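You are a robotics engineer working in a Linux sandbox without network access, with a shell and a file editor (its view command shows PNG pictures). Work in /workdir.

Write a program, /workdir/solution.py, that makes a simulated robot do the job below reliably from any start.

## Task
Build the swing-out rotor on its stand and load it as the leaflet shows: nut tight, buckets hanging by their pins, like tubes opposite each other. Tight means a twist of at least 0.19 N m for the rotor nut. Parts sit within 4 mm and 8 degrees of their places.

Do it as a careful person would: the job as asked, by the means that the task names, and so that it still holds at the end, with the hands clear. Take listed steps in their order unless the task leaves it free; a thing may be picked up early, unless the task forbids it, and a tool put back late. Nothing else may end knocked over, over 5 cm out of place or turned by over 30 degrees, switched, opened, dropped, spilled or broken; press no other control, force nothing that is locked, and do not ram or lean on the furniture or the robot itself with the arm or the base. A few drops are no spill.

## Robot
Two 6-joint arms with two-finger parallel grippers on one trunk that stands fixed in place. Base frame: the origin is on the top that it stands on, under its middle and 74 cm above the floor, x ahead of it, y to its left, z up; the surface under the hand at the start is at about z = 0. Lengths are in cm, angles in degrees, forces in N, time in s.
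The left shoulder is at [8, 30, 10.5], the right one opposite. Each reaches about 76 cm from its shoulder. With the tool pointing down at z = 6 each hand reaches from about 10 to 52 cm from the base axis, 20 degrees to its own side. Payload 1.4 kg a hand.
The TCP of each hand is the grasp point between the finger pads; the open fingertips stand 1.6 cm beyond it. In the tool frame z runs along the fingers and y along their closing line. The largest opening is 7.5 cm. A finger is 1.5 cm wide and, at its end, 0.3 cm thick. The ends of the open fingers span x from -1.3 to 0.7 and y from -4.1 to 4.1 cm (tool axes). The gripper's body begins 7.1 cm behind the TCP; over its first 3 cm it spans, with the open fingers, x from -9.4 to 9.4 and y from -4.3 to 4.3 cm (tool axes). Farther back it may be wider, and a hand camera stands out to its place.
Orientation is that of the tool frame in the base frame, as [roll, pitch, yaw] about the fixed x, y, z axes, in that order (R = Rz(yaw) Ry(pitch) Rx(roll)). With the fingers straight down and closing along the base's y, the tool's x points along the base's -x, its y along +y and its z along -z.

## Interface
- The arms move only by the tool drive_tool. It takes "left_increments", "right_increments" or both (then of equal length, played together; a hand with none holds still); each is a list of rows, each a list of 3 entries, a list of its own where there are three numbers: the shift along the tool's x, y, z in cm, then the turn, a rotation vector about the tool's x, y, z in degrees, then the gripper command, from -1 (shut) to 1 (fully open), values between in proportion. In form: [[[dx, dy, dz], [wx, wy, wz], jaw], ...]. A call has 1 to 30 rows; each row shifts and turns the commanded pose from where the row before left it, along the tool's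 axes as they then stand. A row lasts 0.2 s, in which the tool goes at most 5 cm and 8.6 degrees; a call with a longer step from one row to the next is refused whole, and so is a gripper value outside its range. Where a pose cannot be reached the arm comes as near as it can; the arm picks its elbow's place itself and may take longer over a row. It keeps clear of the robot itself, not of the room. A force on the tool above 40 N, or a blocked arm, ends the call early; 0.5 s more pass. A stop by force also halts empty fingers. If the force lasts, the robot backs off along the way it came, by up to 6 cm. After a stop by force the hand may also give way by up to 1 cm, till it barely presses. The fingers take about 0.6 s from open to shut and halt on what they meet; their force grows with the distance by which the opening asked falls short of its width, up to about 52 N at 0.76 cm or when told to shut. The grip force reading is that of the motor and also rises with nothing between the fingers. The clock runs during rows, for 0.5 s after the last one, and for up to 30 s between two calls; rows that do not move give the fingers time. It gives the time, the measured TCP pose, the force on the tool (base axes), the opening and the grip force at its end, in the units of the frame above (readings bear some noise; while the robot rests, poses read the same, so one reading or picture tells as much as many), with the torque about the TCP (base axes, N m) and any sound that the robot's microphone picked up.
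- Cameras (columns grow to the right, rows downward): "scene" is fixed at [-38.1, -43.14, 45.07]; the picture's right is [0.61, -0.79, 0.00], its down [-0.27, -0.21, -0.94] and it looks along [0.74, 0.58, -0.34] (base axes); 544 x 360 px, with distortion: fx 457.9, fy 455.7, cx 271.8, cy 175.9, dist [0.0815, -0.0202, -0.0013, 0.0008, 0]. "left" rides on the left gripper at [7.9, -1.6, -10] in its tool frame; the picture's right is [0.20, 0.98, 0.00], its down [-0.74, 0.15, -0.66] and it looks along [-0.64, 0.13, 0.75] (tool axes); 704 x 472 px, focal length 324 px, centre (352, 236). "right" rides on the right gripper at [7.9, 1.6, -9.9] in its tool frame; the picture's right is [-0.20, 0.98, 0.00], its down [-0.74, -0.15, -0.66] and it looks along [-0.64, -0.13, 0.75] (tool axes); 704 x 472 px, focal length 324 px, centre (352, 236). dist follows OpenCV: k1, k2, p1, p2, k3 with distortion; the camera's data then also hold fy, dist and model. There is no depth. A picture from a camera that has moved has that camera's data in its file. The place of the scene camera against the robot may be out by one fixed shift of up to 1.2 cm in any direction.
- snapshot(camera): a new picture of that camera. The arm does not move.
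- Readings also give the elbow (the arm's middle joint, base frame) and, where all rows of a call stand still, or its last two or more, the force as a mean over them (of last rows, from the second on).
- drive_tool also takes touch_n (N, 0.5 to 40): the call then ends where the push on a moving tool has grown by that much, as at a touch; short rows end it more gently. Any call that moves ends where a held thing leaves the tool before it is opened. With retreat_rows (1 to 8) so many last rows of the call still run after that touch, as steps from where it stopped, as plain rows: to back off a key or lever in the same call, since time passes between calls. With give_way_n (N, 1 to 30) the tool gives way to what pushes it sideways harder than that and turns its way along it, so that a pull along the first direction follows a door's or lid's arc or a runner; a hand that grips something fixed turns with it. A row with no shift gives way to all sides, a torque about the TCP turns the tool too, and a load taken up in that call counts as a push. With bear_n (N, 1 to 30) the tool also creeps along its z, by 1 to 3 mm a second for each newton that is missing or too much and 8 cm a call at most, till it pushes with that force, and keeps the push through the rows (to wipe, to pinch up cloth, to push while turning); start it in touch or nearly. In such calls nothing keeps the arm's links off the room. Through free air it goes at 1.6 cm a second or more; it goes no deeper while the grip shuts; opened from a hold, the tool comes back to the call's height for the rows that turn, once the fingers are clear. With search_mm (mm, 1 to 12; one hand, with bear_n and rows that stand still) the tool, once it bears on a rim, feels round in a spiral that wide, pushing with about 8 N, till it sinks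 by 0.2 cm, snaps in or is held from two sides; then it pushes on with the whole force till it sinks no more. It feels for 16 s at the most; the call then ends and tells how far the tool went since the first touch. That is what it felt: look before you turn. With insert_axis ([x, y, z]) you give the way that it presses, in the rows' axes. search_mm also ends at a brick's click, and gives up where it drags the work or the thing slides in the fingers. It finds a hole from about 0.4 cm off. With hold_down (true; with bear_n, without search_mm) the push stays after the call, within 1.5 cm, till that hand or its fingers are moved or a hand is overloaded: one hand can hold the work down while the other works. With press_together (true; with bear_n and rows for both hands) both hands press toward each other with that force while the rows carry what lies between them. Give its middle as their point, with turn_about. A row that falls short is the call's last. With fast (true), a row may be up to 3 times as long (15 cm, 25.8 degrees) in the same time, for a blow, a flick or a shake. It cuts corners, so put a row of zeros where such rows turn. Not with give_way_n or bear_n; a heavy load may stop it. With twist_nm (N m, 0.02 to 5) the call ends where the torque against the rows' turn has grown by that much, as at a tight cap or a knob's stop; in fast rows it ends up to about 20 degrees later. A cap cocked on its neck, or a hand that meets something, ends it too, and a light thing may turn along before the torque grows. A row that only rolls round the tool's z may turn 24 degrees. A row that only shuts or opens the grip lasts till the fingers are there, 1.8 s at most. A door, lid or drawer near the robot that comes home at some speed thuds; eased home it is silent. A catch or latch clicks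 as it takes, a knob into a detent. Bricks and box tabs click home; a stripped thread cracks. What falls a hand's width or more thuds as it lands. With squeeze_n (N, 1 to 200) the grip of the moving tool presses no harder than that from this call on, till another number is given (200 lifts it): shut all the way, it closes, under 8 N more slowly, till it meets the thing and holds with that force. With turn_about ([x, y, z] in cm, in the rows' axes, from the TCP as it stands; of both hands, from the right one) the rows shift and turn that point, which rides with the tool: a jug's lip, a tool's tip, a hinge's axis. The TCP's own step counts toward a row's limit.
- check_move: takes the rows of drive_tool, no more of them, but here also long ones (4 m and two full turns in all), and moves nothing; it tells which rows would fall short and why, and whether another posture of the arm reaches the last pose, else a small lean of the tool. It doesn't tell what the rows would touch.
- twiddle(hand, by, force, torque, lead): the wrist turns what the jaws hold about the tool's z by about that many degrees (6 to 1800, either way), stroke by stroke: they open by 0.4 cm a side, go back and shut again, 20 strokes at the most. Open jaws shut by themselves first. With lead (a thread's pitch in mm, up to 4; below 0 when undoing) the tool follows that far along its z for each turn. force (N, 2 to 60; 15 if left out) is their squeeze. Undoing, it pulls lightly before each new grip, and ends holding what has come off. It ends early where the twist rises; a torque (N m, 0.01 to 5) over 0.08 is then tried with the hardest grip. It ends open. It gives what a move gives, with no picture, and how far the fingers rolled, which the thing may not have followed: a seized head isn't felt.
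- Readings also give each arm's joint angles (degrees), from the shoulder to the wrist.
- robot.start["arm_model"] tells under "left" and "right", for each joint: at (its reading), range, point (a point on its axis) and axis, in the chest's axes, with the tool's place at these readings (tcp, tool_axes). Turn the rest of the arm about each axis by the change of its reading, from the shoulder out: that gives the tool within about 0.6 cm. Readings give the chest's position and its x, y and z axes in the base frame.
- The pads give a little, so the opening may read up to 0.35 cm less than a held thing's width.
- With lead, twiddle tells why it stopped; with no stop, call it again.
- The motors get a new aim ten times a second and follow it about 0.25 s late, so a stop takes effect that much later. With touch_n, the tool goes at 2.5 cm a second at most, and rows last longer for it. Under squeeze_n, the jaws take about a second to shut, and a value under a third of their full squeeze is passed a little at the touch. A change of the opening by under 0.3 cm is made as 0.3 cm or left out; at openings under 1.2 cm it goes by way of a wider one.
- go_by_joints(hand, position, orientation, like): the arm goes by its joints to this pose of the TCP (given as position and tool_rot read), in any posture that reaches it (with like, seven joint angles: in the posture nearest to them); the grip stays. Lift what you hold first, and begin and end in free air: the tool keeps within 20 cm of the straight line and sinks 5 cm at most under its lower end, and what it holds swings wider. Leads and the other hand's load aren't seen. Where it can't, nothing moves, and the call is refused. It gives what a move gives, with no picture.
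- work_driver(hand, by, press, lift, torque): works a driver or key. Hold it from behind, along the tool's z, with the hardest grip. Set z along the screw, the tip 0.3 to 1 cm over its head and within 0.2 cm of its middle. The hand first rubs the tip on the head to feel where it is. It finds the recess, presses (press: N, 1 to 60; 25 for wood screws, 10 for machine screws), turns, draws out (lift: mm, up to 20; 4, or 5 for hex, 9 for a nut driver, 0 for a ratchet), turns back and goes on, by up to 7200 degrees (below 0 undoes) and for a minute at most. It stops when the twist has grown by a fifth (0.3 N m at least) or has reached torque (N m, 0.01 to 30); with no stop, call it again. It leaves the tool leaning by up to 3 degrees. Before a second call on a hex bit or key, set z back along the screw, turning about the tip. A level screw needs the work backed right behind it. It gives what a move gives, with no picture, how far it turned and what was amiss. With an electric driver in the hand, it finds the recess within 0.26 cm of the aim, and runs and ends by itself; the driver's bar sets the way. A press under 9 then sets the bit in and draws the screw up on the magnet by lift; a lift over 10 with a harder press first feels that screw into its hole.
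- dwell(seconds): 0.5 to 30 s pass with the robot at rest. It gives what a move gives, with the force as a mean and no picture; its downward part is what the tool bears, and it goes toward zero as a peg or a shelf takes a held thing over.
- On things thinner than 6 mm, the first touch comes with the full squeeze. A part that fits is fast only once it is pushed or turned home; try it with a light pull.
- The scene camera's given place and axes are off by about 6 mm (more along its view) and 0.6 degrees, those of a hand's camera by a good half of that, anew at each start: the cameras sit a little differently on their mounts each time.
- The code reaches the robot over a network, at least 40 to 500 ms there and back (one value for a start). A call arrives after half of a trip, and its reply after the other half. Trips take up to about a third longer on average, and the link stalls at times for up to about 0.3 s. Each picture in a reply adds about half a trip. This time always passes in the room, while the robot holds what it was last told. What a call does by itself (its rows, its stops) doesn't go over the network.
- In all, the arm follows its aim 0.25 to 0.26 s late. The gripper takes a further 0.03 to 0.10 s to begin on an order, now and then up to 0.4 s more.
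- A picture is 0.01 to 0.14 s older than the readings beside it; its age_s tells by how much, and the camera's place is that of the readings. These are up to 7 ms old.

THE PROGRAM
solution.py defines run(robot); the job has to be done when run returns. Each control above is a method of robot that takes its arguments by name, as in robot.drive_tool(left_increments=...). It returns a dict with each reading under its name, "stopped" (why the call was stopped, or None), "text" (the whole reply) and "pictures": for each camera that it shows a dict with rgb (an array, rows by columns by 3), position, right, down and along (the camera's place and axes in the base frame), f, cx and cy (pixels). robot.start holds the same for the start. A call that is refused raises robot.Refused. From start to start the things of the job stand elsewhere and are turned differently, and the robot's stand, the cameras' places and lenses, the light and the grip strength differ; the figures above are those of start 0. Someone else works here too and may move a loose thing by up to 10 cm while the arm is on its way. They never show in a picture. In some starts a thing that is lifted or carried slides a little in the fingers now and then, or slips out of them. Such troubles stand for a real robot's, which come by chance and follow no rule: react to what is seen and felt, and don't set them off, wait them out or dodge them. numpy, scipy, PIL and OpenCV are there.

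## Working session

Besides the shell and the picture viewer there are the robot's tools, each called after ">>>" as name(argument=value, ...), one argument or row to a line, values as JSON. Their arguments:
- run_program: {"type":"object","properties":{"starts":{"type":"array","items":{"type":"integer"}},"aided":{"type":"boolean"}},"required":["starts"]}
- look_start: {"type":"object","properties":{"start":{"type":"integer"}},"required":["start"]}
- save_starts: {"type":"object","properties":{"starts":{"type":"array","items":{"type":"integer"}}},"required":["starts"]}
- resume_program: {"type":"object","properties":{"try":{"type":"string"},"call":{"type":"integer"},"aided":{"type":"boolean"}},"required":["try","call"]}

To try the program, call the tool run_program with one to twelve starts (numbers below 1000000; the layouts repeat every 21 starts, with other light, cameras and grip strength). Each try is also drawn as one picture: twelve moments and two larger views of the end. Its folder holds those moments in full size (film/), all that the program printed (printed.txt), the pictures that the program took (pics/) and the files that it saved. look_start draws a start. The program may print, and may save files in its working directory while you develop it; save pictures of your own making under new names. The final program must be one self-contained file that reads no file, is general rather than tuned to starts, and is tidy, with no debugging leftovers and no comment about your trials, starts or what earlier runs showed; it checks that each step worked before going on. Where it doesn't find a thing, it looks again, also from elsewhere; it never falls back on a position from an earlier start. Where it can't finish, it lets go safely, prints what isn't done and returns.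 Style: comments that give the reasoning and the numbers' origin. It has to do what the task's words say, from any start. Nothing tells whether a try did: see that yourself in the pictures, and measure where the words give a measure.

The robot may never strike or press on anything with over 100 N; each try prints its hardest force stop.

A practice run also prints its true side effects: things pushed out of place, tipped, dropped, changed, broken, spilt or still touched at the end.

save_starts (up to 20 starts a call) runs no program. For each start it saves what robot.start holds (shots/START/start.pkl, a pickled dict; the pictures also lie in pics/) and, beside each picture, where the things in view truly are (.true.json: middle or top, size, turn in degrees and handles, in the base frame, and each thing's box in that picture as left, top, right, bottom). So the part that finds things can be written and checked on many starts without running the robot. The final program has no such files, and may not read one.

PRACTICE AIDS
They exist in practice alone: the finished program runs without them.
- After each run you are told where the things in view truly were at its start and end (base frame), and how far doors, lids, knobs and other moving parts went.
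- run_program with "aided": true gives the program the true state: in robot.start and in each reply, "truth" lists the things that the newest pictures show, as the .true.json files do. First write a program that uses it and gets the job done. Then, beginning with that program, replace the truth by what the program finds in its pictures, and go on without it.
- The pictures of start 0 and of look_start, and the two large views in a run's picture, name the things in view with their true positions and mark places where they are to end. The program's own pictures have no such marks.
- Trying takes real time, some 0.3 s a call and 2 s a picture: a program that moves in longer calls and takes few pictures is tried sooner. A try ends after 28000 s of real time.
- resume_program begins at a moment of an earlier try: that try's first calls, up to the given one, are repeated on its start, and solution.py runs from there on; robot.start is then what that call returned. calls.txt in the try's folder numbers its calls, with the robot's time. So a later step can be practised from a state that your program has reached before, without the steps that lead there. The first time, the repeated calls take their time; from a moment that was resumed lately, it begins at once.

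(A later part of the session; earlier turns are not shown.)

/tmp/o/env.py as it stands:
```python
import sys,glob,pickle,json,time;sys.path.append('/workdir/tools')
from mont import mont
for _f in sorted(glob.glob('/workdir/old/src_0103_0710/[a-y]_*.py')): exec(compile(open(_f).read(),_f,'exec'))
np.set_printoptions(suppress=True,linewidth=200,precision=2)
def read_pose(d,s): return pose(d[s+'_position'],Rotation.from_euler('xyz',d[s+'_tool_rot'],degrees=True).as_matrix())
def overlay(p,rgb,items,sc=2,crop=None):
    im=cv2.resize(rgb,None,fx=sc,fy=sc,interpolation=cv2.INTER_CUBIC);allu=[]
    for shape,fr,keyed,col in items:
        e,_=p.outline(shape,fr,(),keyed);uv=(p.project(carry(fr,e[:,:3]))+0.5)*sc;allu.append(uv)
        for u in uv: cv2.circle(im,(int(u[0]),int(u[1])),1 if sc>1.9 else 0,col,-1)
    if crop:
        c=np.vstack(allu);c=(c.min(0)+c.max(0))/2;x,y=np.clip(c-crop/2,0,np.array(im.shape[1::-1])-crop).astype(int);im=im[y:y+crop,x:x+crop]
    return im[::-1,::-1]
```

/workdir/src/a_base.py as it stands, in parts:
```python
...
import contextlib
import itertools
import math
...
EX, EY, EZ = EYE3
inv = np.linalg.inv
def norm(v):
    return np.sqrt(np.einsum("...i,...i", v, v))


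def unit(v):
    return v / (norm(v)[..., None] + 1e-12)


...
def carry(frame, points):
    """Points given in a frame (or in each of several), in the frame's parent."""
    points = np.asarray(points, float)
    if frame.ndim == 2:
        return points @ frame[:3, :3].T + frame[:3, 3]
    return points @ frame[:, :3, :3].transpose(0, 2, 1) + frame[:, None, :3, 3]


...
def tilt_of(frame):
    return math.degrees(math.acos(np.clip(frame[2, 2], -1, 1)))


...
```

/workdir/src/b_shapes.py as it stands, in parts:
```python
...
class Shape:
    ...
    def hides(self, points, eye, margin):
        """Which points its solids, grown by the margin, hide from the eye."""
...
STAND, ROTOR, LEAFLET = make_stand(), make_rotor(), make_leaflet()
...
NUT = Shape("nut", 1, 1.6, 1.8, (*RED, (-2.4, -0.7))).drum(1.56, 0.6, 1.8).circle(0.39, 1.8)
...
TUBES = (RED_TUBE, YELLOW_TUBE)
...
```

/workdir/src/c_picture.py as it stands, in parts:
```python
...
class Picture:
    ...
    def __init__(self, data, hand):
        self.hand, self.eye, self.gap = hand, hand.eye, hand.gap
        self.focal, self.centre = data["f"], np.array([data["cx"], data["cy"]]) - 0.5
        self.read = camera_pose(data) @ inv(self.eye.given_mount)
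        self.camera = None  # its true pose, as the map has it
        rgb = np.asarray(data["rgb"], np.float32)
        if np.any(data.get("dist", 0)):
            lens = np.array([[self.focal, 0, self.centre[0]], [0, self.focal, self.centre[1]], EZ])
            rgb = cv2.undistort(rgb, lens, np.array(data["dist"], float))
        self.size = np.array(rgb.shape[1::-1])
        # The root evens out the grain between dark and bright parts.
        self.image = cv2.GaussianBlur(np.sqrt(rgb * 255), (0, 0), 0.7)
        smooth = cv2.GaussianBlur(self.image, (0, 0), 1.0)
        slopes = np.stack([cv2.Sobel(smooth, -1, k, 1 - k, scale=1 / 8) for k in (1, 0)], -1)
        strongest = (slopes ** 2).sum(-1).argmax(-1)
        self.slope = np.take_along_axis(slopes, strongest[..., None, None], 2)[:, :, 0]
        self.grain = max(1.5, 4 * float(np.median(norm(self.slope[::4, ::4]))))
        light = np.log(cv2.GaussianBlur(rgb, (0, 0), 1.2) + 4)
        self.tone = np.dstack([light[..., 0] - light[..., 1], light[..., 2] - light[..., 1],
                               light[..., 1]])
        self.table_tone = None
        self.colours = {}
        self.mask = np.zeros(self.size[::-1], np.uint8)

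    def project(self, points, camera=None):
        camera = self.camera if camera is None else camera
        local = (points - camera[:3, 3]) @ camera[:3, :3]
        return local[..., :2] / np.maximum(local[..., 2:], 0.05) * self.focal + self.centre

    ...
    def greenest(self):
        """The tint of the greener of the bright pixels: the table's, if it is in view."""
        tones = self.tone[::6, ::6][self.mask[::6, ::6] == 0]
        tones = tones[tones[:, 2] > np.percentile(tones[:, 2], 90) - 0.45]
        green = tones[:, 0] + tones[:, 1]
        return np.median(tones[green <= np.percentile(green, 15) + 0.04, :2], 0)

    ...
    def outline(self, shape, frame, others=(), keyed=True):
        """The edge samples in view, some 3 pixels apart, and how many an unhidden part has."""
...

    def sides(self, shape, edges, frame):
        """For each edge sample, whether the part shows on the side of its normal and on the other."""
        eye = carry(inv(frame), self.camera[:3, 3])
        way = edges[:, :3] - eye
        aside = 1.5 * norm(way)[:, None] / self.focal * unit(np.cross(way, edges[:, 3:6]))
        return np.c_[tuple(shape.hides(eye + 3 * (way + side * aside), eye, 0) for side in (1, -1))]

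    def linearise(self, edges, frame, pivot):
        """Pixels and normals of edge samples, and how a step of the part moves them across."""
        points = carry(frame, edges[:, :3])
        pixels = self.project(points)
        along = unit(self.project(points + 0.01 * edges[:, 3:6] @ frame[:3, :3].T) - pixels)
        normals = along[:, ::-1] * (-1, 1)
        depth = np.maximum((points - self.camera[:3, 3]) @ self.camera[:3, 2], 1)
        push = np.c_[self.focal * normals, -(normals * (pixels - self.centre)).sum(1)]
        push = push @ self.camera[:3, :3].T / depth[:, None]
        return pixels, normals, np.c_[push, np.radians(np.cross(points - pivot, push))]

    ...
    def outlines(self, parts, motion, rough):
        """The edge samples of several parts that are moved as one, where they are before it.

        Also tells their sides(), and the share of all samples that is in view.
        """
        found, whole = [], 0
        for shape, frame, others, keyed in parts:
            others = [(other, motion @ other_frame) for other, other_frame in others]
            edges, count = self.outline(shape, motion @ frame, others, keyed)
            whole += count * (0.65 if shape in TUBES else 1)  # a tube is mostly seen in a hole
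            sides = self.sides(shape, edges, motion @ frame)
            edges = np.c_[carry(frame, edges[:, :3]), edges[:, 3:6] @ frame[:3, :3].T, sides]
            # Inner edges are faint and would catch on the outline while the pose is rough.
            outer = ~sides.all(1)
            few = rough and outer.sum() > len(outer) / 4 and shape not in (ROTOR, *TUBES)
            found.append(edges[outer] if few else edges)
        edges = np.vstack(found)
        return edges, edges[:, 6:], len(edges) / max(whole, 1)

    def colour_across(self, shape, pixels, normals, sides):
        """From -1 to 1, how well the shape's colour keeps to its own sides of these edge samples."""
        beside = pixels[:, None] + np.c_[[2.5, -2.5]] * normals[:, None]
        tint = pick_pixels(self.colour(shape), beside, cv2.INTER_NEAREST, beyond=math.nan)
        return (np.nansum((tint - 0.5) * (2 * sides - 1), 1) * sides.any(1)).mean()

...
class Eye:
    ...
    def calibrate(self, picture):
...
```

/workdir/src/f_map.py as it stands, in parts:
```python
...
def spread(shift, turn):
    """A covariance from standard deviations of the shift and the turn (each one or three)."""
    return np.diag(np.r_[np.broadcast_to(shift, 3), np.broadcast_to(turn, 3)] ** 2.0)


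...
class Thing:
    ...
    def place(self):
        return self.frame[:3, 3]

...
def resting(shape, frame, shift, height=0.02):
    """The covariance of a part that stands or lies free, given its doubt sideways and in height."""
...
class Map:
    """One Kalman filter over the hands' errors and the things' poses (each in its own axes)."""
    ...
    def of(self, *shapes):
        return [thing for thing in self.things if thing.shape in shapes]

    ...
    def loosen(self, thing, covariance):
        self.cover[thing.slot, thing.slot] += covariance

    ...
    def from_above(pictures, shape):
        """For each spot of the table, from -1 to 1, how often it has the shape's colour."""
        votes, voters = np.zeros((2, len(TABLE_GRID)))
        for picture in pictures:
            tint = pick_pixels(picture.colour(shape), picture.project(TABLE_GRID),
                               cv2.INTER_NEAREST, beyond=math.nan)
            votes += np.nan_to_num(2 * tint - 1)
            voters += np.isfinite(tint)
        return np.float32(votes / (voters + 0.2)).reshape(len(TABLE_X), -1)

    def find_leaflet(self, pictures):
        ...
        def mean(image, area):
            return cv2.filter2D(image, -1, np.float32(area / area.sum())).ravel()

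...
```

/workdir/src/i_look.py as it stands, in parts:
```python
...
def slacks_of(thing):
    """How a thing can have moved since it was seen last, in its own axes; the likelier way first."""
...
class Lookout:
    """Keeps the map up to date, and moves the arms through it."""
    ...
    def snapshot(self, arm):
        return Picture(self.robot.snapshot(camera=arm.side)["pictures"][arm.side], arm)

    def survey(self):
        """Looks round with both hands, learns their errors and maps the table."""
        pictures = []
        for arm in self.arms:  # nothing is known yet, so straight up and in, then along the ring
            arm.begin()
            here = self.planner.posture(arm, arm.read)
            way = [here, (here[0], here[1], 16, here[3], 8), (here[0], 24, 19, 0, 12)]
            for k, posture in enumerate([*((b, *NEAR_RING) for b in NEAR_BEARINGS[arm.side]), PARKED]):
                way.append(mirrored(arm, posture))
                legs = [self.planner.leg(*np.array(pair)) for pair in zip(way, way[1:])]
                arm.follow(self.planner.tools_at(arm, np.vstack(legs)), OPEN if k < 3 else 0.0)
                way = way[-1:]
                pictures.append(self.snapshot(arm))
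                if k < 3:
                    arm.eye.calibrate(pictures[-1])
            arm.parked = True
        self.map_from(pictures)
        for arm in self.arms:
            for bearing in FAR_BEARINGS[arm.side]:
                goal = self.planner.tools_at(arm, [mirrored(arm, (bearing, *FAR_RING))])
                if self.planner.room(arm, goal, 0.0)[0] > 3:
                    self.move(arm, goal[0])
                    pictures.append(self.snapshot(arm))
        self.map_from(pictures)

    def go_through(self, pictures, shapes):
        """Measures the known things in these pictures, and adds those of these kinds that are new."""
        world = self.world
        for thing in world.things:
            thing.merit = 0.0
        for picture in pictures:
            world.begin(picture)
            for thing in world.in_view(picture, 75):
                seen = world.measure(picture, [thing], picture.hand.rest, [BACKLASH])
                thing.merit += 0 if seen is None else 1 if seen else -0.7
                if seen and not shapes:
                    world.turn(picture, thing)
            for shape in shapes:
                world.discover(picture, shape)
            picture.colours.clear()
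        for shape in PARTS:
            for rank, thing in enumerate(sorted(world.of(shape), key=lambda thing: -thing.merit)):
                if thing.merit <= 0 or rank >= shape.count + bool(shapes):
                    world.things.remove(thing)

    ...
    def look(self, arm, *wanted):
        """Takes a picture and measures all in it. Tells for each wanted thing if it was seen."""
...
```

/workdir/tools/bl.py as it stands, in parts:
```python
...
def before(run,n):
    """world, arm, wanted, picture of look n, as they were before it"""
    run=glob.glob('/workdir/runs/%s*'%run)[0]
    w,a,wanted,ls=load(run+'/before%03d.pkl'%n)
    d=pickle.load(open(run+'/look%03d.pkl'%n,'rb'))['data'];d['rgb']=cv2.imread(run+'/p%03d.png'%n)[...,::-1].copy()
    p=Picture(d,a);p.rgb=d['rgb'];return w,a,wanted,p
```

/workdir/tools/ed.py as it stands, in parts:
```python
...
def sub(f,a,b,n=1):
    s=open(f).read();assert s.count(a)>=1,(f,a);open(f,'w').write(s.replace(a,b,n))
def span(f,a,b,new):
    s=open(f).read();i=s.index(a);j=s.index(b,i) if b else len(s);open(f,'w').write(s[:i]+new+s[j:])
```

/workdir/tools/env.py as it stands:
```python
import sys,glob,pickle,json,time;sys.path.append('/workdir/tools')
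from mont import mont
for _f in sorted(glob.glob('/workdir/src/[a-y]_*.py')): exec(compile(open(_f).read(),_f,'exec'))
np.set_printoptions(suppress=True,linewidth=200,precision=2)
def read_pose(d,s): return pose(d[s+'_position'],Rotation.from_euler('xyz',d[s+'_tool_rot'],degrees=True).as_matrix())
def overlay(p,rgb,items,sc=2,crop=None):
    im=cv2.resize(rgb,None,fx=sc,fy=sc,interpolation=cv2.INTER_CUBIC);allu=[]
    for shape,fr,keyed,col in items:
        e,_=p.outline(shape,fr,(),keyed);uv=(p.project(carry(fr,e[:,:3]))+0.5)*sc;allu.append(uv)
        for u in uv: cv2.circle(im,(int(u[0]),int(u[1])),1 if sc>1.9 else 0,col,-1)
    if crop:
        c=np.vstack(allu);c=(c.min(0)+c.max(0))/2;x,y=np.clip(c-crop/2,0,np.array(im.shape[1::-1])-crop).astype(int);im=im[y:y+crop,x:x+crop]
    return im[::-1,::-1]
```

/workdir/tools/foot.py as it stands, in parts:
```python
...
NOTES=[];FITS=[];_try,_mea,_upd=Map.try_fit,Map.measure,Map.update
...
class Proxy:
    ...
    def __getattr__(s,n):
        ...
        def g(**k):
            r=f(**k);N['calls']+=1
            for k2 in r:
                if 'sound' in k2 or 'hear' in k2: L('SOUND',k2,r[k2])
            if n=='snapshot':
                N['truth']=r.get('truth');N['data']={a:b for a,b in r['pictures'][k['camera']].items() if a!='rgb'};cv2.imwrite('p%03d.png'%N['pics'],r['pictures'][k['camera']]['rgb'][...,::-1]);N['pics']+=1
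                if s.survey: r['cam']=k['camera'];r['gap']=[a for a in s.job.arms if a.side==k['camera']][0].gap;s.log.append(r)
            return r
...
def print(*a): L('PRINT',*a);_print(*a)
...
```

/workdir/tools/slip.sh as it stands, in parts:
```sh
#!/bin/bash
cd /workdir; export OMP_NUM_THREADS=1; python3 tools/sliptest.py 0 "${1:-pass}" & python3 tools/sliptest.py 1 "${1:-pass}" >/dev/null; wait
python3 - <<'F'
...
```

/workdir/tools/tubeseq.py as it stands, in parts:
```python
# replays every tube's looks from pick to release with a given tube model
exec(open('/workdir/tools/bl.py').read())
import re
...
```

```bash
cd /workdir && grep -v "state saved\|recover\|arrive\|search" runs/034_start98/dev.txt | awk '$1>=1262' | head -42 | cut -c1-230; python3 tools/show.py 034_start98 286 313 314 315 -s 1.0 -w 2
```

```text
1266    look#314 l TTTT sle q0.76 s0.75 x0 | buc q0.79 s0.74 x1
1266   sight ->  rel [-0.04 -0.02  7.45] tilt 0.1 twist -0.0 F [1.3, -0.3, 0.9]
1267   lower -> True rel [-0.16  0.    6.58] tilt 0.2 twist 0.0 F [2.0, -0.1, 1.9]
1272   lower -> True rel [-0.16 -0.13  0.25] tilt 0.6 twist 0.0 F [2.2, -1.0, 3.2]
1273   look#315 l TTTT *rot q0.75 s0.47 x17 | buc q0.30 s0.51 x164 | *buc q0.75 s0.50 x11 | sle q0.62 s0.43 x5 | *sle q0.72 s0.45 x1
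1273  insert -> seat(bucket [30.3 21.2  3.5])  4.5s
1276   look#316 l TTTT buc q0.77 s0.58 x28 | *buc q0.78 s0.58 x8 | sle q0.76 s0.53 x2
1276  let_go L seat(bucket [30.4 21.2  3.6]) ->  
1276  plan sleeve[22.5 18.6  1.5] seat(bucket [27.9 29.9  3.5]) -> (-inf,L,(0,0),seat(bucket [27.9 29.9  3.5])) 
1276  PRINT no sleeve can be reached
1278  plan sleeve[22.5 18.6  1.5] seat(bucket [27.9 29.9  3.5]) -> (-inf,L,(0,0),seat(bucket [27.9 29.9  3.5])) 
1278  PRINT no sleeve can be reached
1280  plan sleeve[22.5 18.6  1.5] seat(bucket [27.9 29.9  3.5]) -> (-inf,L,(0,0),seat(bucket [27.9 29.9  3.5])) 
1280  PRINT no sleeve can be reached
1282  plan sleeve[22.5 18.6  1.5] seat(bucket [27.9 29.9  3.5]) -> (-inf,L,(0,0),seat(bucket [27.9 29.9  3.5])) 
1282  PRINT no sleeve can be reached
1284  plan sleeve[22.5 18.6  1.5] seat(bucket [27.9 29.9  3.5]) -> (-inf,L,(0,0),seat(bucket [27.9 29.9  3.5])) 
1284  PRINT no sleeve can be reached
1286  plan sleeve[22.5 18.6  1.5] seat(bucket [27.9 29.9  3.5]) -> (-inf,L,(0,0),seat(bucket [27.9 29.9  3.5])) 
1286  PRINT no sleeve can be reached
1288   STOP out of reach [-0.05, -0.06, 0.0] [-2.1, 0.6, -2.2] gap 4.58 ['left hand out of reach, approached as far as the arm can: row 1 (row 1: joint 4 at its end (1 is at the shoulder); short by 0.4 cm and 0.0 degrees)']
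1288  PRINT the left arm was stopped: out of reach
1290   STOP out of reach [-0.11, -0.05, 0.01] [-0.2, -0.1, -0.4] gap 4.58 ['left hand out of reach, approached as far as the arm can: row 2 (row 2: joint 4 at its end (1 is at the shoulder); short by 0.4 cm and 0.0 degrees)']
1290  PRINT the left arm was stopped: out of reach
1292   STOP out of reach [-0.06, -0.07, 0.01] [1.8, -1.1, 0.1] gap 4.58 ['left hand out of reach, approached as far as the arm can: row 2 (row 2: joint 4 at its end (1 is at the shoulder); short by 0.4 cm and 0.0 degrees)']
1292  PRINT the left arm was stopped: out of reach
1294   STOP out of reach [-0.09, -0.15, -0.02] [-0.7, 0.3, -3.0] gap 4.58 ['left hand out of reach, approached as far as the arm can: row 2 (row 2: joint 4 at its end (1 is at the shoulder); short by 0.4 cm and 0.0 degrees)']
1294  PRINT the left arm was stopped: out of reach
1296   STOP out of reach [-0.07, -0.05, -0.06] [1.1, 0.7, 0.7] gap 4.58 ['left hand out of reach, approached as far as the arm can: row 2 (row 2: joint 4 at its end (1 is at the shoulder); short by 0.4 cm and 0.0 degrees)']
1296  PRINT the left arm was stopped: out of reach
1298   STOP out of reach [-0.08, -0.09, -0.03] [0.0, 0.8, -1.8] gap 4.58 ['left hand out of reach, approached as far as the arm can: row 2 (row 2: joint 4 at its end (1 is at the shoulder); short by 0.4 cm and 0.0 degrees)']
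1298  PRINT the left arm was stopped: out of reach
1300   STOP out of reach [-0.06, -0.14, -0.01] [-0.5, 0.5, -2.5] gap 4.58 ['left hand out of reach, approached as far as the arm can: row 2 (row 2: joint 4 at its end (1 is at the shoulder); short by 0.4 cm and 0.0 degrees)']
1300  PRINT the left arm was stopped: out of reach
1302   STOP out of reach [-0.01, -0.08, 0.02] [-0.6, 0.7, -1.6] gap 4.58 ['left hand out of reach, approached as far as the arm can: row 2 (row 2: joint 4 at its end (1 is at the shoulder); short by 0.4 cm and 0.0 degrees)']
1302  PRINT the left arm was stopped: out of reach
1304   STOP out of reach [-0.04, -0.04, 0.0] [1.0, 0.2, -1.1] gap 4.58 ['left hand out of reach, approached as far as the arm can: row 2 (row 2: joint 4 at its end (1 is at the shoulder); short by 0.4 cm and 0.0 degrees)']
1304  PRINT the left arm was stopped: out of reach
1306   STOP out of reach [-0.03, -0.05, 0.0] [0.8, 0.0, -1.2] gap 4.58 ['left hand out of reach, approached as far as the arm can: row 2 (row 2: joint 4 at its end (1 is at the shoulder); short by 0.4 cm and 0.0 degrees)']
1306  PRINT the left arm was stopped: out of reach
1308   STOP out of reach [-0.05, -0.07, 0.02] [1.2, -0.1, 0.0] gap 4.58 ['left hand out of reach, approached as far as the arm can: row 2 (row 2: joint 4 at its end (1 is at the shoulder); short by 0.4 cm and 0.0 degrees)']
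1308  PRINT the left arm was stopped: out of reach
```

View /workdir/pics/show.png

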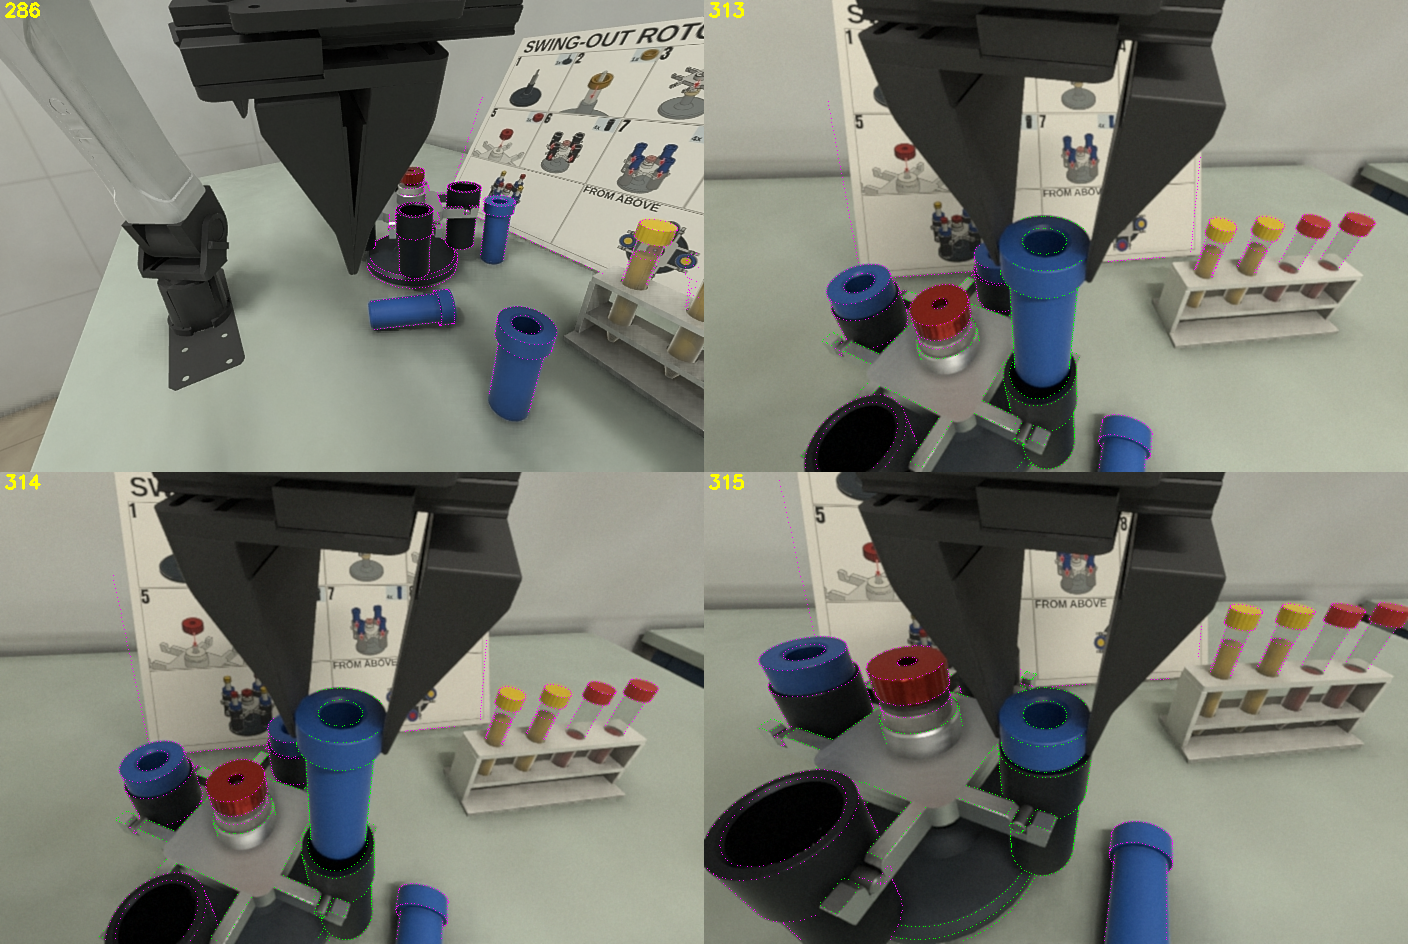

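```bash
cd /workdir && for f in $(grep -l "has slipped out\|held thing left" runs/*/dev.txt | grep -v 033_); do echo "== $f"; n=$(grep -n "has slipped out\|held thing left" $f | head -1 | cut -d: -f1); head -$n $f | grep " pick \| plan " | tail -2 | cut -c1-150; sed -n "$n,$((n+40))p" $f | grep "STOP\|pick\|PRINT\| +[a-z]" | head -7 | sed 's/q0[^ ]* s[^ ]* x[0-9]*//g' | cut -c1-150; done; sed -n 50,149p src/a_base.py; cat tools/sim.py
```

```text
== runs/019_start0/dev.txt
 185   plan nut[20.5 -7.1 -0. ] seat(stand [35.1 18.9 11.2]) -> (9.22,L,(35,3),seat(stand [35.1 18.9 11.2])) 
 195   pick L nut[20.3 -6.8  8.8] (35,3) -> True gap 3.12 posture [-69.  39.  11.   4.   5.]
 354    STOP stopped in row 27 (left hand): the held thing left the tool; the commanded pose is now the measured one time_s: 1026.7 left_position: [34
== runs/021_start0/dev.txt
 167   plan nut[20.8 -7.1 -0. ] seat(stand [35.3 18.8 12. ]) -> (9.19,L,(1,3),seat(stand [35.3 18.8 12. ])) 
 177   pick L nut[20.7 -7.   8.8] (1,3) -> True gap 3.12 posture [-68.  40.  11.   7.   4.]
 337   STOP stopped in row 15 (left hand): the held thing left the tool; the commanded pose is now the measured one [-0.1, -0.03, -0.05] [0.1, -0.4, -
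 351   STOP stopped in row 13 (left hand): the held thing left the tool; the commanded pose is now the measured one [0.02, -0.05, 0.06] [-0.3, -2.7, 0
 358   STOP stopped in row 12 (left hand): the held thing left the tool; the commanded pose is now the measured one [-0.04, -0.11, 0.0] [0.5, -0.3, -0
 365   STOP stopped in row 10 (left hand): the torque grew by the amount asked; the commanded pose is now the measured one [-0.1, 0.01, -0.11] [-1.1, 
 372   STOP stopped in row 11 (left hand): the held thing left the tool; the commanded pose is now the measured one [-0.05, -0.05, 0.01] [0.1, 0.0, -0
 379   STOP stopped in row 11 (left hand): the held thing left the tool; the commanded pose is now the measured one [-0.03, -0.07, -0.01] [0.4, -0.8, 
 386   STOP stopped in row 3 (left hand): the torque grew by the amount asked; the commanded pose is now the measured one [0.01, 0.02, -0.17] [-1.7, 1
== runs/030_start49/dev.txt
  50  plan collar[23.  -4.1 -0. ] seat(stand [33.9 13.6  6.6]) -> (8.82,L,(22,3),seat(stand [33.9 13.6  6.6])) 
  58  pick L collar[23.  -4.1 -0. ] (22,3) !! the collar has moved away
 261   STOP stopped in row 21 (left hand): the held thing left the tool; the commanded pose is now the measured one [-0.02, 0.02, 0.04] [-1.1, 0.4, 0.
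 261  PRINT the left arm was stopped: stopped in row 21 (left hand): the held thing left the tool; the commanded pose is now the measured one
 308  PRINT no collar can be found
== runs/030_start51/dev.txt
 616  pick L sleeve[ 17.7 -24.    3.1] (0,7) -> True gap 3.51 posture [-78.  55.  12.   8.  31.]
 640  plan sleeve[ 41.1 -20.7   0. ] seat(bucket [33.7 16.1  3.6]) -> (5.05,R,(8,9),seat(bucket [33.7 16.1  3.6])) 
 649   STOP stopped in row 6 (right hand): the held thing left the tool; the commanded pose is now the measured one [-0.01, 0.04, -0.03] [1.5, 0.0, -0
 649  pick R sleeve[ 40.5 -20.6   2.4] (8,9) !! the right arm was stopped: stopped in row 6 (right hand): the held thing left the tool; the commanded 
 649  PRINT the right arm was stopped: stopped in row 6 (right hand): the held thing left the tool; the commanded pose is now the measured one
 697  PRINT no sleeve can be found
== runs/031_start56/dev.txt
 486  plan bucket[35.6 62.1  0.1] seat(rotor [24.8 23.3  3. ]) -> (8.03,L,(34,4),seat(rotor [24.8 23.3  3. ])) 
 493  pick L bucket[35.4 62.2  4.1] (34,4) -> True gap 3.89 posture [ 48.  43.  12. -44.  13.]
 494    STOP stopped in row 6 (left hand): the held thing left the tool; the commanded pose is now the measured one [0.02, 0.02, -0.02] [1.7, 2.6, 1.4
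 494  PRINT the bucket has slipped out of the fingers
 498   look#105 l   +bucket[39.6 61.2  1.8]
 513  pick L bucket[38.8 59.8 10. ] (0,12) -> True gap 3.94 posture [ 38.  50.  11. -29.  29.] 2.2s
 534  pick L bucket[33.6 43.9  5.6] (0,0) -> True gap 3.89 posture [ 41.  32.   6.  73. -43.]
== runs/032_start63/dev.txt
  50  plan collar[33.8  2.3 -0. ] seat(stand [35.2 19.   6.6]) -> (5.45,L,(2,3),seat(stand [35.2 19.   6.6])) 
  63   STOP stopped in row 9 (left hand): the held thing left the tool; the commanded pose is now the measured one [-0.03, -0.01, -0.01] [-0.5, 0.4, -
  63  pick L collar[33.7  2.6  5.5] (2,3) !! the collar has slipped out of the fingers
  63  PRINT the collar has slipped out of the fingers
  67   look#27 l   +collar[34.7  3.  -0. ]
  77  pick L collar[34.6  3.3  9. ] (32,3) -> True gap 3.32 posture [-43.  39.  11.   4.   5.]
 103  pick L rotor[20.  39.7  7.5] (34,3) -> True gap 3.53 posture [34. 17. 11. 32.  5.] 2.2s
== runs/034_start92/dev.txt
 110  plan washer[ 41.5 -18.8  -0. ] seat(stand [39.8 21.5 10.4]) -> (1.54,R,(29,2),seat(table [10. 10.  0.])) 
 121  pick R washer[ 41.2 -18.8   8.7] (29,2) -> True gap 2.90 posture [ 18.  37.  10. -89.  -0.]
 123    STOP stopped in row 6 (right hand): the held thing left the tool; the commanded pose is now the measured one [-0.02, 0.03, -0.03] [-0.2, 0.4, 
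 123  PRINT the washer has slipped out of the fingers
 129   look#41 l F was  -washer[10. 10.  0.] +washer[9.5 6.7 0. ]
 129  pick L washer[10. 10.  0.] (15,4) !! the washer is not where it was
 129  PRINT the washer is not where it was
 141  pick L washer[9.5 7.  9. ] (0,4) -> True gap 2.85 posture [-82.  23.  11.  10.  11.]
 159  pick L nut[ 0.8 10.5 -0. ] (8,4) !! the arm does not get down to the nut
== runs/034_start97/dev.txt
 585  pick L sleeve[ 14.3 -13.9   2. ] (0,6) -> True gap 3.46 posture [-79.  44.  11. -15.  24.]
 605  plan sleeve[ 34.7 -24.7  -0. ] seat(bucket [36.7 17.9  3.6]) -> (3.47,R,(1,2),seat(table [26.  2.  0.])) 
 614   STOP stopped in row 6 (right hand): the held thing left the tool; the commanded pose is now the measured one [0.04, -0.05, -0.03] [-0.4, -0.1, 
 614  pick R sleeve[ 34.3 -24.7   3. ] (1,2) !! the sleeve has slipped out of the fingers
 614  PRINT the sleeve has slipped out of the fingers
 618   look#147 r   +sleeve[ 34.5 -24.4   0. ]
 626  pick R sleeve[ 34.2 -24.6   1.7] (0,2) -> True gap 3.46 posture [11. 29. 11. -0. -1.]
 645  pick L sleeve[26.   2.4  1.8] (24,5) -> True gap 3.46 posture [-54.  34.  11.  -6.  17.] 2.7s
== runs/034_start98/dev.txt
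1141  plan sleeve[19.1 14.2  0. ] seat(bucket [39.  23.4  3.6]) -> (6.03,L,(3,4),seat(bucket [39.  23.4  3.6])) 
1151  pick L sleeve[19.3 14.2  1.9] (3,4) -> True gap 3.50 posture [-50.  20.  11.  -2.  11.]
1152    STOP stopped in row 4 (left hand): the held thing left the tool; the commanded pose is now the measured one [0.02, 0.0, 0.01] [0.1, -0.7, 0.3]
1152  PRINT the sleeve has slipped out of the fingers
1158   look#286 r  sle  | *sle  +sleeve[22.3 18.5  1.5]
1171  pick L sleeve[27.7  5.2  1.7] (2,4) -> True gap 3.50 posture [-49.  33.  11.   1.  11.]
1198  pick L sleeve[42.9 21.1  2.3] (35,4) -> True gap 3.50 posture [-14.  37.  11. -11.  12.]
    place, axes = np.asarray(place, float), np.asarray(axes, float)
    out = np.zeros(np.broadcast_shapes(place.shape[:-1], axes.shape[:-2]) + (4, 4))
    out[..., :3, :3], out[..., :3, 3], out[..., 3, 3] = axes, place, 1
    return out


def upright(place, yaw=0.0):
    return pose(place, rot(yaw * EZ))


def raised(frame, height):
    return pose(np.multiply.outer(height, EZ)) @ frame


def about(point, vector):
    """The motion that turns by a rotation vector about a point."""
    turn = rot(vector)
    return pose(point - turn @ point, turn)


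def carry(frame, points):
    """Points given in a frame (or in each of several), in the frame's parent."""
    points = np.asarray(points, float)
    if frame.ndim == 2:
        return points @ frame[:3, :3].T + frame[:3, 3]
    return points @ frame[:, :3, :3].transpose(0, 2, 1) + frame[:, None, :3, 3]


def nudged(frame, step, pivot):
    """A pose shifted by step[:3] and turned by step[3:] about the pivot."""
    return pose(step[:3]) @ about(pivot, step[3:]) @ frame


def step_between(old, new, pivot):
    """The step that nudged() needs to get from one pose to the other."""
    motion = new @ inv(old)
    return np.r_[carry(motion, pivot) - pivot, rotvec(motion)]


def lever(arm):
    """Turns a step about one point into the same step about a point that lies `arm` from it."""
    out = np.tile(np.eye(6), (*np.shape(arm)[:-1], 1, 1))
    out[..., :3, 3:] = np.radians(np.cross(np.asarray(arm)[..., None, :], EYE3))
    return out


def in_axes(frame):
    """Turns a step in a frame's own axes into the same step in its parent's axes."""
    out = np.zeros((*frame.shape[:-2], 6, 6))
    out[..., :3, :3] = out[..., 3:, 3:] = frame[..., :3, :3]
    return out


def between(old, new, shift=3.0, turn=6.0):
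    """Poses on the straight way to a new one, at most this shift and turn apart."""
    step = step_between(old, new, old[:3, 3])
    count = int(max(norm(step[:3]) / shift, norm(step[3:]) / turn)) + 1
    return [nudged(old, step * (k + 1) / count, old[:3, 3]) for k in range(count)]


def yaw_of(frame):
    return math.degrees(math.atan2(frame[1, 0], frame[0, 0]))


def tilt_of(frame):
    return math.degrees(math.acos(np.clip(frame[2, 2], -1, 1)))


def lies(frame):
    return frame[2, 2] < 0.5


def heading(yaw):
    yaw = np.radians(yaw)
    return np.stack([np.cos(yaw), np.sin(yaw), 0 * yaw], -1)


def hand_axes(yaw, pitch):
    """Tool axes with a level closing line and the fingers `pitch` ahead of straight down."""
    yaw, pitch = np.broadcast_arrays(yaw, np.radians(pitch))
    ahead, sin, cos = heading(yaw), np.sin(pitch)[..., None], np.cos(pitch)[..., None]
    return np.stack([-cos * ahead - sin * EZ, heading(yaw + 90), sin * ahead - cos * EZ], -1)


def hand_angles(frame):
    """Yaw and pitch of a tool pose, as hand_axes() takes them."""
    yaw = math.degrees(math.atan2(-frame[0, 1], frame[1, 1]))
    return yaw, math.degrees(math.atan2(frame[:3, 2] @ heading(yaw), -frame[2, 2]))


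class Stuck(Exception):
    """The job cannot be finished."""


class Trouble(Exception):
    """A step did not work; it may be tried again."""


class NoWay(Trouble):
    """A move could not be planned, so nothing has moved."""
# kinematic dry run of the whole job on a saved layout
exec(open('/workdir/tools/env.py').read())
things=lambda s:json.load(open('/workdir/tools/lay.json'))[str(s)]
NAME={'rotor stand':STAND,'swing bucket':BUCKET,'tube sleeve':SLEEVE,'thick washer':WASHER,'rotor nut':NUT,'collar':COLLAR,'rotor':ROTOR,'red tube':RED_TUBE,'yellow tube':YELLOW_TUBE,'leaflet':LEAFLET}
V='-v' in sys.argv
class R:
    class Refused(Exception): pass
def play(self,aims,openings=None,**o):
    self.parked=False;self.aim=self.read=aims[-1]
    self.gap=self.opening if self.opening>0 else getattr(self,'w',0.0);self.reply={self.side+'_contact_force':[0,0,0],self.side+'_ft_torque':[0,0,0],'stopped':None}
Arm.play=play;Arm.reaches=lambda *a:True
Arm.arrive=lambda self,goal,*a,**k:self.play([goal])
class Dry(Job):
    def look(self,arm,*w): return [True]*len(w)
    def search(self,*a): return True
    def pick(self,arm,thing,grip,*a):
        arm.w=GRIPS[thing.shape].width-0.1;self.pk=(thing.place.round().astype(int)[:2].tolist(),self.planner.posture(arm,grips_on(thing.shape,thing.frame)[grip]).round().astype(int)[[1,3,4]].tolist(),self.merits(arm,thing)[grip]);return Job.pick(self,arm,thing,grip,*a)
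    def tighten(self):
        nut=self.world.of(NUT)[0];a,y,p,sw=self.stroke_for(nut);self.out.append('T%s%d/%d'%(a.side[0],PITCHES[p],sw));nut.local=pose(NUT_LEVEL*EZ);self.tight=True
    def let_go(self,arm,seat):
        t=arm.load;po=self.planner.posture(arm,arm.true()).round().astype(int)
        if V: print(' ',t.shape.name,arm.side[0],'from %s %s m%.1f'%self.pk,'->',seat.frame[:3,3].round(),po[[1,3,4]])
        self.out.append('%s%s%d%s'%(t.shape.name[0],arm.side[0].upper(),round(self.pk[1][2]),'' if seat.parent else '*'))
        L=arm.linkage;b=L.sign[2]*(L.solve(raised(arm.true(),seat.mouth)[None])[0][0,2]-L.zero[2])
        if b<45: self.out[-1]+='(b%d)'%b
        Job.let_go(self,arm,seat);arm.w=0
def make(s):
    r=R();r.start=pickle.load(open('/workdir/shots/%d/start.pkl'%s,'rb'));J=Dry(r);J.world=J.planner.world=Map(J.arms);J.out=[]
    for x in things(s):
        if x['name'] in NAME:
            sh=NAME[x['name']];t=J.world.add(sh,upright((*x['centre'][:2],TUBE_FOOT*(sh in TUBES)),x['yaw']),spread(.01,.1));t.turn_known=True
        if x['name']=='tube holder': J.world.add(RACK,upright((*x['centre'][:2],0),x['yaw']),spread(0,0))
    if not J.world.of(RACK): J.place_rack()
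    J.world.table=np.ones((len(TABLE_X),len(TABLE_Y)),np.float32);J.world.table[TABLE_X<-2]=-1
    d=pickle.load(open('/workdir/tools/tab/tab%d.pkl'%s,'rb'));k=list(d);J.world.table=d[k[0]];J.world.find_wall()
    for a in J.arms: a.aim=a.read=J.planner.tools_at(a,[mirrored(a,PARKED)])[0];a.gap=a.opening=0.;a.parked=True
    J.lack=[sh.name[:3] for sh in J.missing()]+['leaf']*(not J.world.of(LEAFLET));return J
if __name__=='__main__':
  for s in [int(a) for a in sys.argv[1:] if a[0]!='-']:
    J=make(s);t0=time.time()
    try:
        if hasattr(Job,'clear_ahead'): J.clear_ahead()
        J.work()
    except (Trouble,Stuck) as e: J.out.append('FAIL %s'%e)
    print(s,J.world.of(STAND)[0].place[:2].round(),J.lack,' '.join(J.out),'%.0fs'%(time.time()-t0),flush=True)
```

```bash
cd /workdir && cat > tools/fullrep.py <<'E'
# open-loop replay of all looks of a run with the present code: fullrep.py [src=DIR] RUN...
import sys,os
os.environ['OMP_NUM_THREADS']=os.environ['OPENBLAS_NUM_THREADS']='1'
exec(open('/workdir/tools/bl.py').read())
cv2.setNumThreads(1)
A=sys.argv[1:];V='-v' in A
for a in A:
    if a.startswith('src='):
        for _f in sorted(glob.glob(a[4:]+'/[a-y]_*.py')): exec(compile(open(_f).read(),_f,'exec'))
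    if a.startswith('x='): exec(open(a[2:]).read())
FITS=[];_try,_upd,_mea=Map.try_fit,Map.update,Map.measure;NOTES=[]
def tryf(self,*a): f=_try(self,*a);FITS.append([f,False]);return f
def upd(self,rows,info,pull):
    for f in FITS: f[1]=f[1] or (f[0] is not None and f[0].info is info)
    _upd(self,rows,info,pull)
def mea(self,p,ts,*a):
    FITS.clear();r=_mea(self,p,ts,*a)
    if FITS and FITS[0][0] is not None: NOTES.append((ts,FITS[0][0],any(u for f,u in FITS[1:]),r))
    return r
Map.try_fit,Map.update,Map.measure=tryf,upd,mea
def replay(name):
    run=glob.glob('/workdir/runs/%s*'%name)[0];ns=sorted(int(f[-7:-4]) for f in glob.glob(run+'/look*.pkl'))
    W=None;S=collections.defaultdict(list);stand=[];offs=[];t0=time.process_time();unseen=0
    for n in ns:
        w,a,wanted,p=before(name,n)
        if W is not None:  # carry my estimates over into the recorded structure
            mine={t.slot.start:t for t in W.things};key=lambda x:x and x.slot.start
            keep=[i for h in w.hands for i in range(h.slot.start,h.slot.stop)];fresh=[]
            for h,H in zip(w.hands,W.hands): h.errors,h.anchor=H.errors,H.anchor
            for t in w.things:
                m=mine.get(t.slot.start);reset=not w.cover[t.slot,:27].any()
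                if m and m.shape is t.shape and key(m.parent)==key(t.parent) and not reset and m.turn_known==t.turn_known: t.local=m.local;keep+=range(t.slot.start,t.slot.stop)
                else: fresh.append(t)
            c=np.zeros_like(w.cover);c[np.ix_(keep,keep)]=W.cover[np.ix_(keep,keep)]
            for t in fresh: c[t.slot,t.slot]=w.cover[t.slot,t.slot]+(0 if t.parent else resting(t.shape,t.frame,.3))
            w.cover=c
            if wanted and isinstance(wanted[0].parent,Hand): w.loosen(wanted[0],0.001*slacks_of(wanted[0])[0]+spread(0.01,0.1))
            if wanted and wanted[0].shape is NUT and wanted[0].checked: w.loosen(wanted[0],spread((0.01,0.01,0.07),0.2))
        J=Lookout.__new__(Lookout);J.world=W=w;J.last_seen={};J.snapshot=lambda arm:p;J.missing=lambda:[];NOTES.clear()
        r=J.look(a,*wanted);unseen+=bool(wanted) and not r[0]
        for ts,f,jump,res in NOTES:
            if len(ts)==1 and ts[0] in wanted: S[ts[0].shape.name[:3]].append((f.quality,min(f.surprise,60),jump))
        st=w.of(STAND)[0];stand.append(st.place)
        offs+=[(norm((carry(t.local,t.shape.landmark)-carry(t.seat.local,t.shape.landmark))[:2]),t.shape.name[:3]) for t in wanted[:1] if t.seat]
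        if V: print(n,r,st.place.round(2),'%.1f'%tilt_of(st.frame),*['%s%s q%.2f x%.0f'%('*'*j,ts[0].shape.name[:3],f.quality,f.surprise) for ts,f,j,_ in NOTES if len(ts)==1 and ts[0] in wanted])
    al=np.vstack(list(S.values()))
    print(name,'q%.3f x%.1f j%d unseen %d drift %.2f off %.3f max %.2f%s %.0fs |'%(*al.mean(0)[:2],al[:,2].sum(),unseen,norm(np.ptp(stand[3:],axis=0)),np.mean([o[0] for o in offs]),*max(offs),time.process_time()-t0),*['%s %.0f/%d'%(k,np.mean(v,0)[1],np.sum(v,0)[2]) for k,v in S.items()],flush=True)
for a in A:
    if a[0]=='0': replay(a)
E
python3 - <<'E'
exec(open('/workdir/tools/ed.py').read())
span('c_picture.py','        rgb = np.asarray(data["rgb"], np.float32)','    def project(self','''        self.rgb = np.asarray(data["rgb"], np.uint8)
        if np.any(data.get("dist", 0)):
            lens = np.array([[self.focal, 0, self.centre[0]], [0, self.focal, self.centre[1]], EZ])
            self.rgb = cv2.undistort(self.rgb, lens, np.array(data["dist"], float))
        self.size = np.array(self.rgb.shape[1::-1])
        self.grain = max(1.5, 4 * float(np.median(norm(self.slope[::4, ::4]))))
        self.some_tones = self.tone[::6, ::6].copy()
        self.table_tone = None
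        self.colours = {}
        self.mask = np.zeros(self.size[::-1], np.uint8)

    @functools.cached_property
    def image(self):
        """The root evens out the grain between dark and bright parts."""
        return cv2.GaussianBlur(np.sqrt(np.float32(self.rgb) * 255), (0, 0), 0.7)

    @functools.cached_property
    def slope(self):
        """For each pixel, the gradient of the channel that changes most."""
        smooth = cv2.GaussianBlur(self.image, (0, 0), 1.0)
        slopes = [cv2.Sobel(smooth, -1, k, 1 - k, scale=1 / 8) for k in (1, 0)]
        strongest = (slopes[0] ** 2 + slopes[1] ** 2).argmax(2)[..., None]
        return np.dstack([np.take_along_axis(each, strongest, 2) for each in slopes])

    @functools.cached_property
    def tone(self):
        """For each pixel log(R/G), log(B/G) and log(G)."""
        red, green, blue = cv2.split(np.log(cv2.GaussianBlur(np.float32(self.rgb), (0, 0), 1.2) + 4))
        return np.dstack([red - green, blue - green, green])

    def shelve(self):
        """Frees the 25 MB that were worked out from the pixels, until they are needed again."""
        self.colours.clear()
        for name in ("image", "slope", "tone"):
            vars(self).pop(name, None)

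''')
s=open('c_picture.py').read().replace('tones = self.tone[::6, ::6][self.mask','tones = self.some_tones[self.mask');open('c_picture.py','w').write(s)
sub('a_base.py','import itertools','import functools\nimport itertools')
sub('i_look.py','            picture.colours.clear()','            picture.shelve()')
sub('f_map.py','            voters += np.isfinite(tint)\n','            voters += np.isfinite(tint)\n            picture.shelve()\n')
sub('i_look.py','''                    arm.eye.calibrate(pictures[-1])
''','''                    arm.eye.calibrate(pictures[-1])
                pictures[-1].shelve()
''')
sub('i_look.py','''                    pictures.append(self.snapshot(arm))
        self.map_from''','''                    pictures.append(self.snapshot(arm))
                    pictures[-1].shelve()
        self.map_from''')
span('c_picture.py','    def sides(self','    def linearise','''    def sides(self, shape, edges, frame, pixels):
        """For each edge sample, whether the part shows this far along its normal, and against it."""
        eye = carry(inv(frame), self.camera[:3, 3])
        way = edges[:, :3] - eye
        aside = pixels * norm(way)[:, None] / self.focal * unit(np.cross(way, edges[:, 3:6]))
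        return shape.hides(eye + 3 * np.r_[way + aside, way - aside], eye, 0).reshape(2, -1).T

''')
span('c_picture.py','        found, whole = [], 0','    def colour_across','''        found, shown, whole = [], 0, 0
        for shape, frame, others, keyed in parts:
            others = [(other, motion @ other_frame) for other, other_frame in others]
            edges, count = self.outline(shape, motion @ frame, others, keyed)
            shown += len(edges)
            whole += count * (0.65 if shape in TUBES else 1)  # a tube is mostly seen in a hole
            close, sides = (self.sides(shape, edges, motion @ frame, each) for each in (0.25, 2.5))
            edges = np.c_[carry(frame, edges[:, :3]), edges[:, 3:6] @ frame[:3, :3].T, sides]
            # Inner edges are faint and would catch on the outline: those that run close beside it
            # always, and the others while the pose is rough.
            outer = ~close.all(1)
            few = rough and outer.sum() > len(outer) / 4 and shape not in (ROTOR, *TUBES)
            found.append(edges[outer if few else outer | sides.all(1)])
        edges = np.vstack(found)
        return edges, edges[:, 6:], shown / max(whole, 1)

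''')
E
cat tools/ed.py; sed -i 's/if e\[.gap.\]>7: a.eye.calibrate(p)/&\n        p.shelve()/' tools/replay.py; sed -i "s/if s.survey: r\['cam'\]/if s.survey: r['cam']/" tools/foot.py
R="034_start98 034_start89 034_start91 032_start62"
(python3 tools/fullrep.py src=old/src_run034 $R > /tmp/a.txt 2>&1 &  python3 tools/fullrep.py $R > /tmp/b.txt 2>&1; wait); cat /tmp/a.txt; echo; cat /tmp/b.txt
```

```text
import os;os.chdir('/workdir/src')
def sub(f,a,b,n=1):
    s=open(f).read();assert s.count(a)>=1,(f,a);open(f,'w').write(s.replace(a,b,n))
def span(f,a,b,new):
    s=open(f).read();i=s.index(a);j=s.index(b,i) if b else len(s);open(f,'w').write(s[:i]+new+s[j:])
Still running in the background as job /tmp/bash_jobs.1000/babf89f9b507 (pid 8116).
```

```bash
cat /tmp/a.txt; echo; cat /tmp/b.txt
```

```text
034_start98 q0.744 x9.4 j78 unseen 2 drift 0.31 off 0.302 max 0.43rot 236s | sta 7/1 col 9/4 rot 12/44 was 4/1 nut 3/2 buc 10/14 sle 9/12
034_start89 q0.799 x7.3 j50 unseen 1 drift 0.22 off 0.082 max 0.21sle 120s | sta 7/2 col 4/3 rot 9/6 was 11/3 nut 3/2 buc 9/13 sle 7/10 yel 6/3 red 7/8
034_start91 q0.782 x7.5 j60 unseen 1 drift 0.28 off 0.058 max 0.18buc 137s | sta 5/1 col 4/2 rot 11/11 was 11/3 nut 3/2 buc 10/15 sle 6/10 yel 6/2 red 7/14
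032_start62 q0.808 x6.7 j35 unseen 0 drift 0.35 off 0.066 max 0.18yel 122s | sta 4/0 col 4/0 rot 9/6 was 2/0 nut 2/1 buc 8/10 sle 9/11 yel 6/2 red 5/5

034_start98 q0.757 x7.8 j65 unseen 0 drift 0.24 off 0.052 max 0.17buc 258s | sta 7/0 col 7/2 rot 9/33 was 3/1 nut 3/2 buc 9/11 sle 9/16
034_start89 q0.814 x7.6 j60 unseen 1 drift 0.17 off 0.083 max 0.21red 125s | sta 6/2 col 4/3 rot 10/8 was 11/3 nut 3/3 buc 9/17 sle 6/13 yel 6/4 red 7/7
034_start91 q0.790 x7.4 j55 unseen 1 drift 0.14 off 0.053 max 0.26red 135s | sta 4/1 col 7/2 rot 11/13 was 10/1 nut 3/2 buc 9/11 sle 6/10 yel 5/2 red 7/13
032_start62 q0.820 x7.5 j39 unseen 0 drift 0.20 off 0.077 max 0.36buc 123s | sta 5/0 col 4/0 rot 10/8 was 3/1 nut 2/1 buc 10/12 sle 10/11 yel 6/3 red 5/3
```

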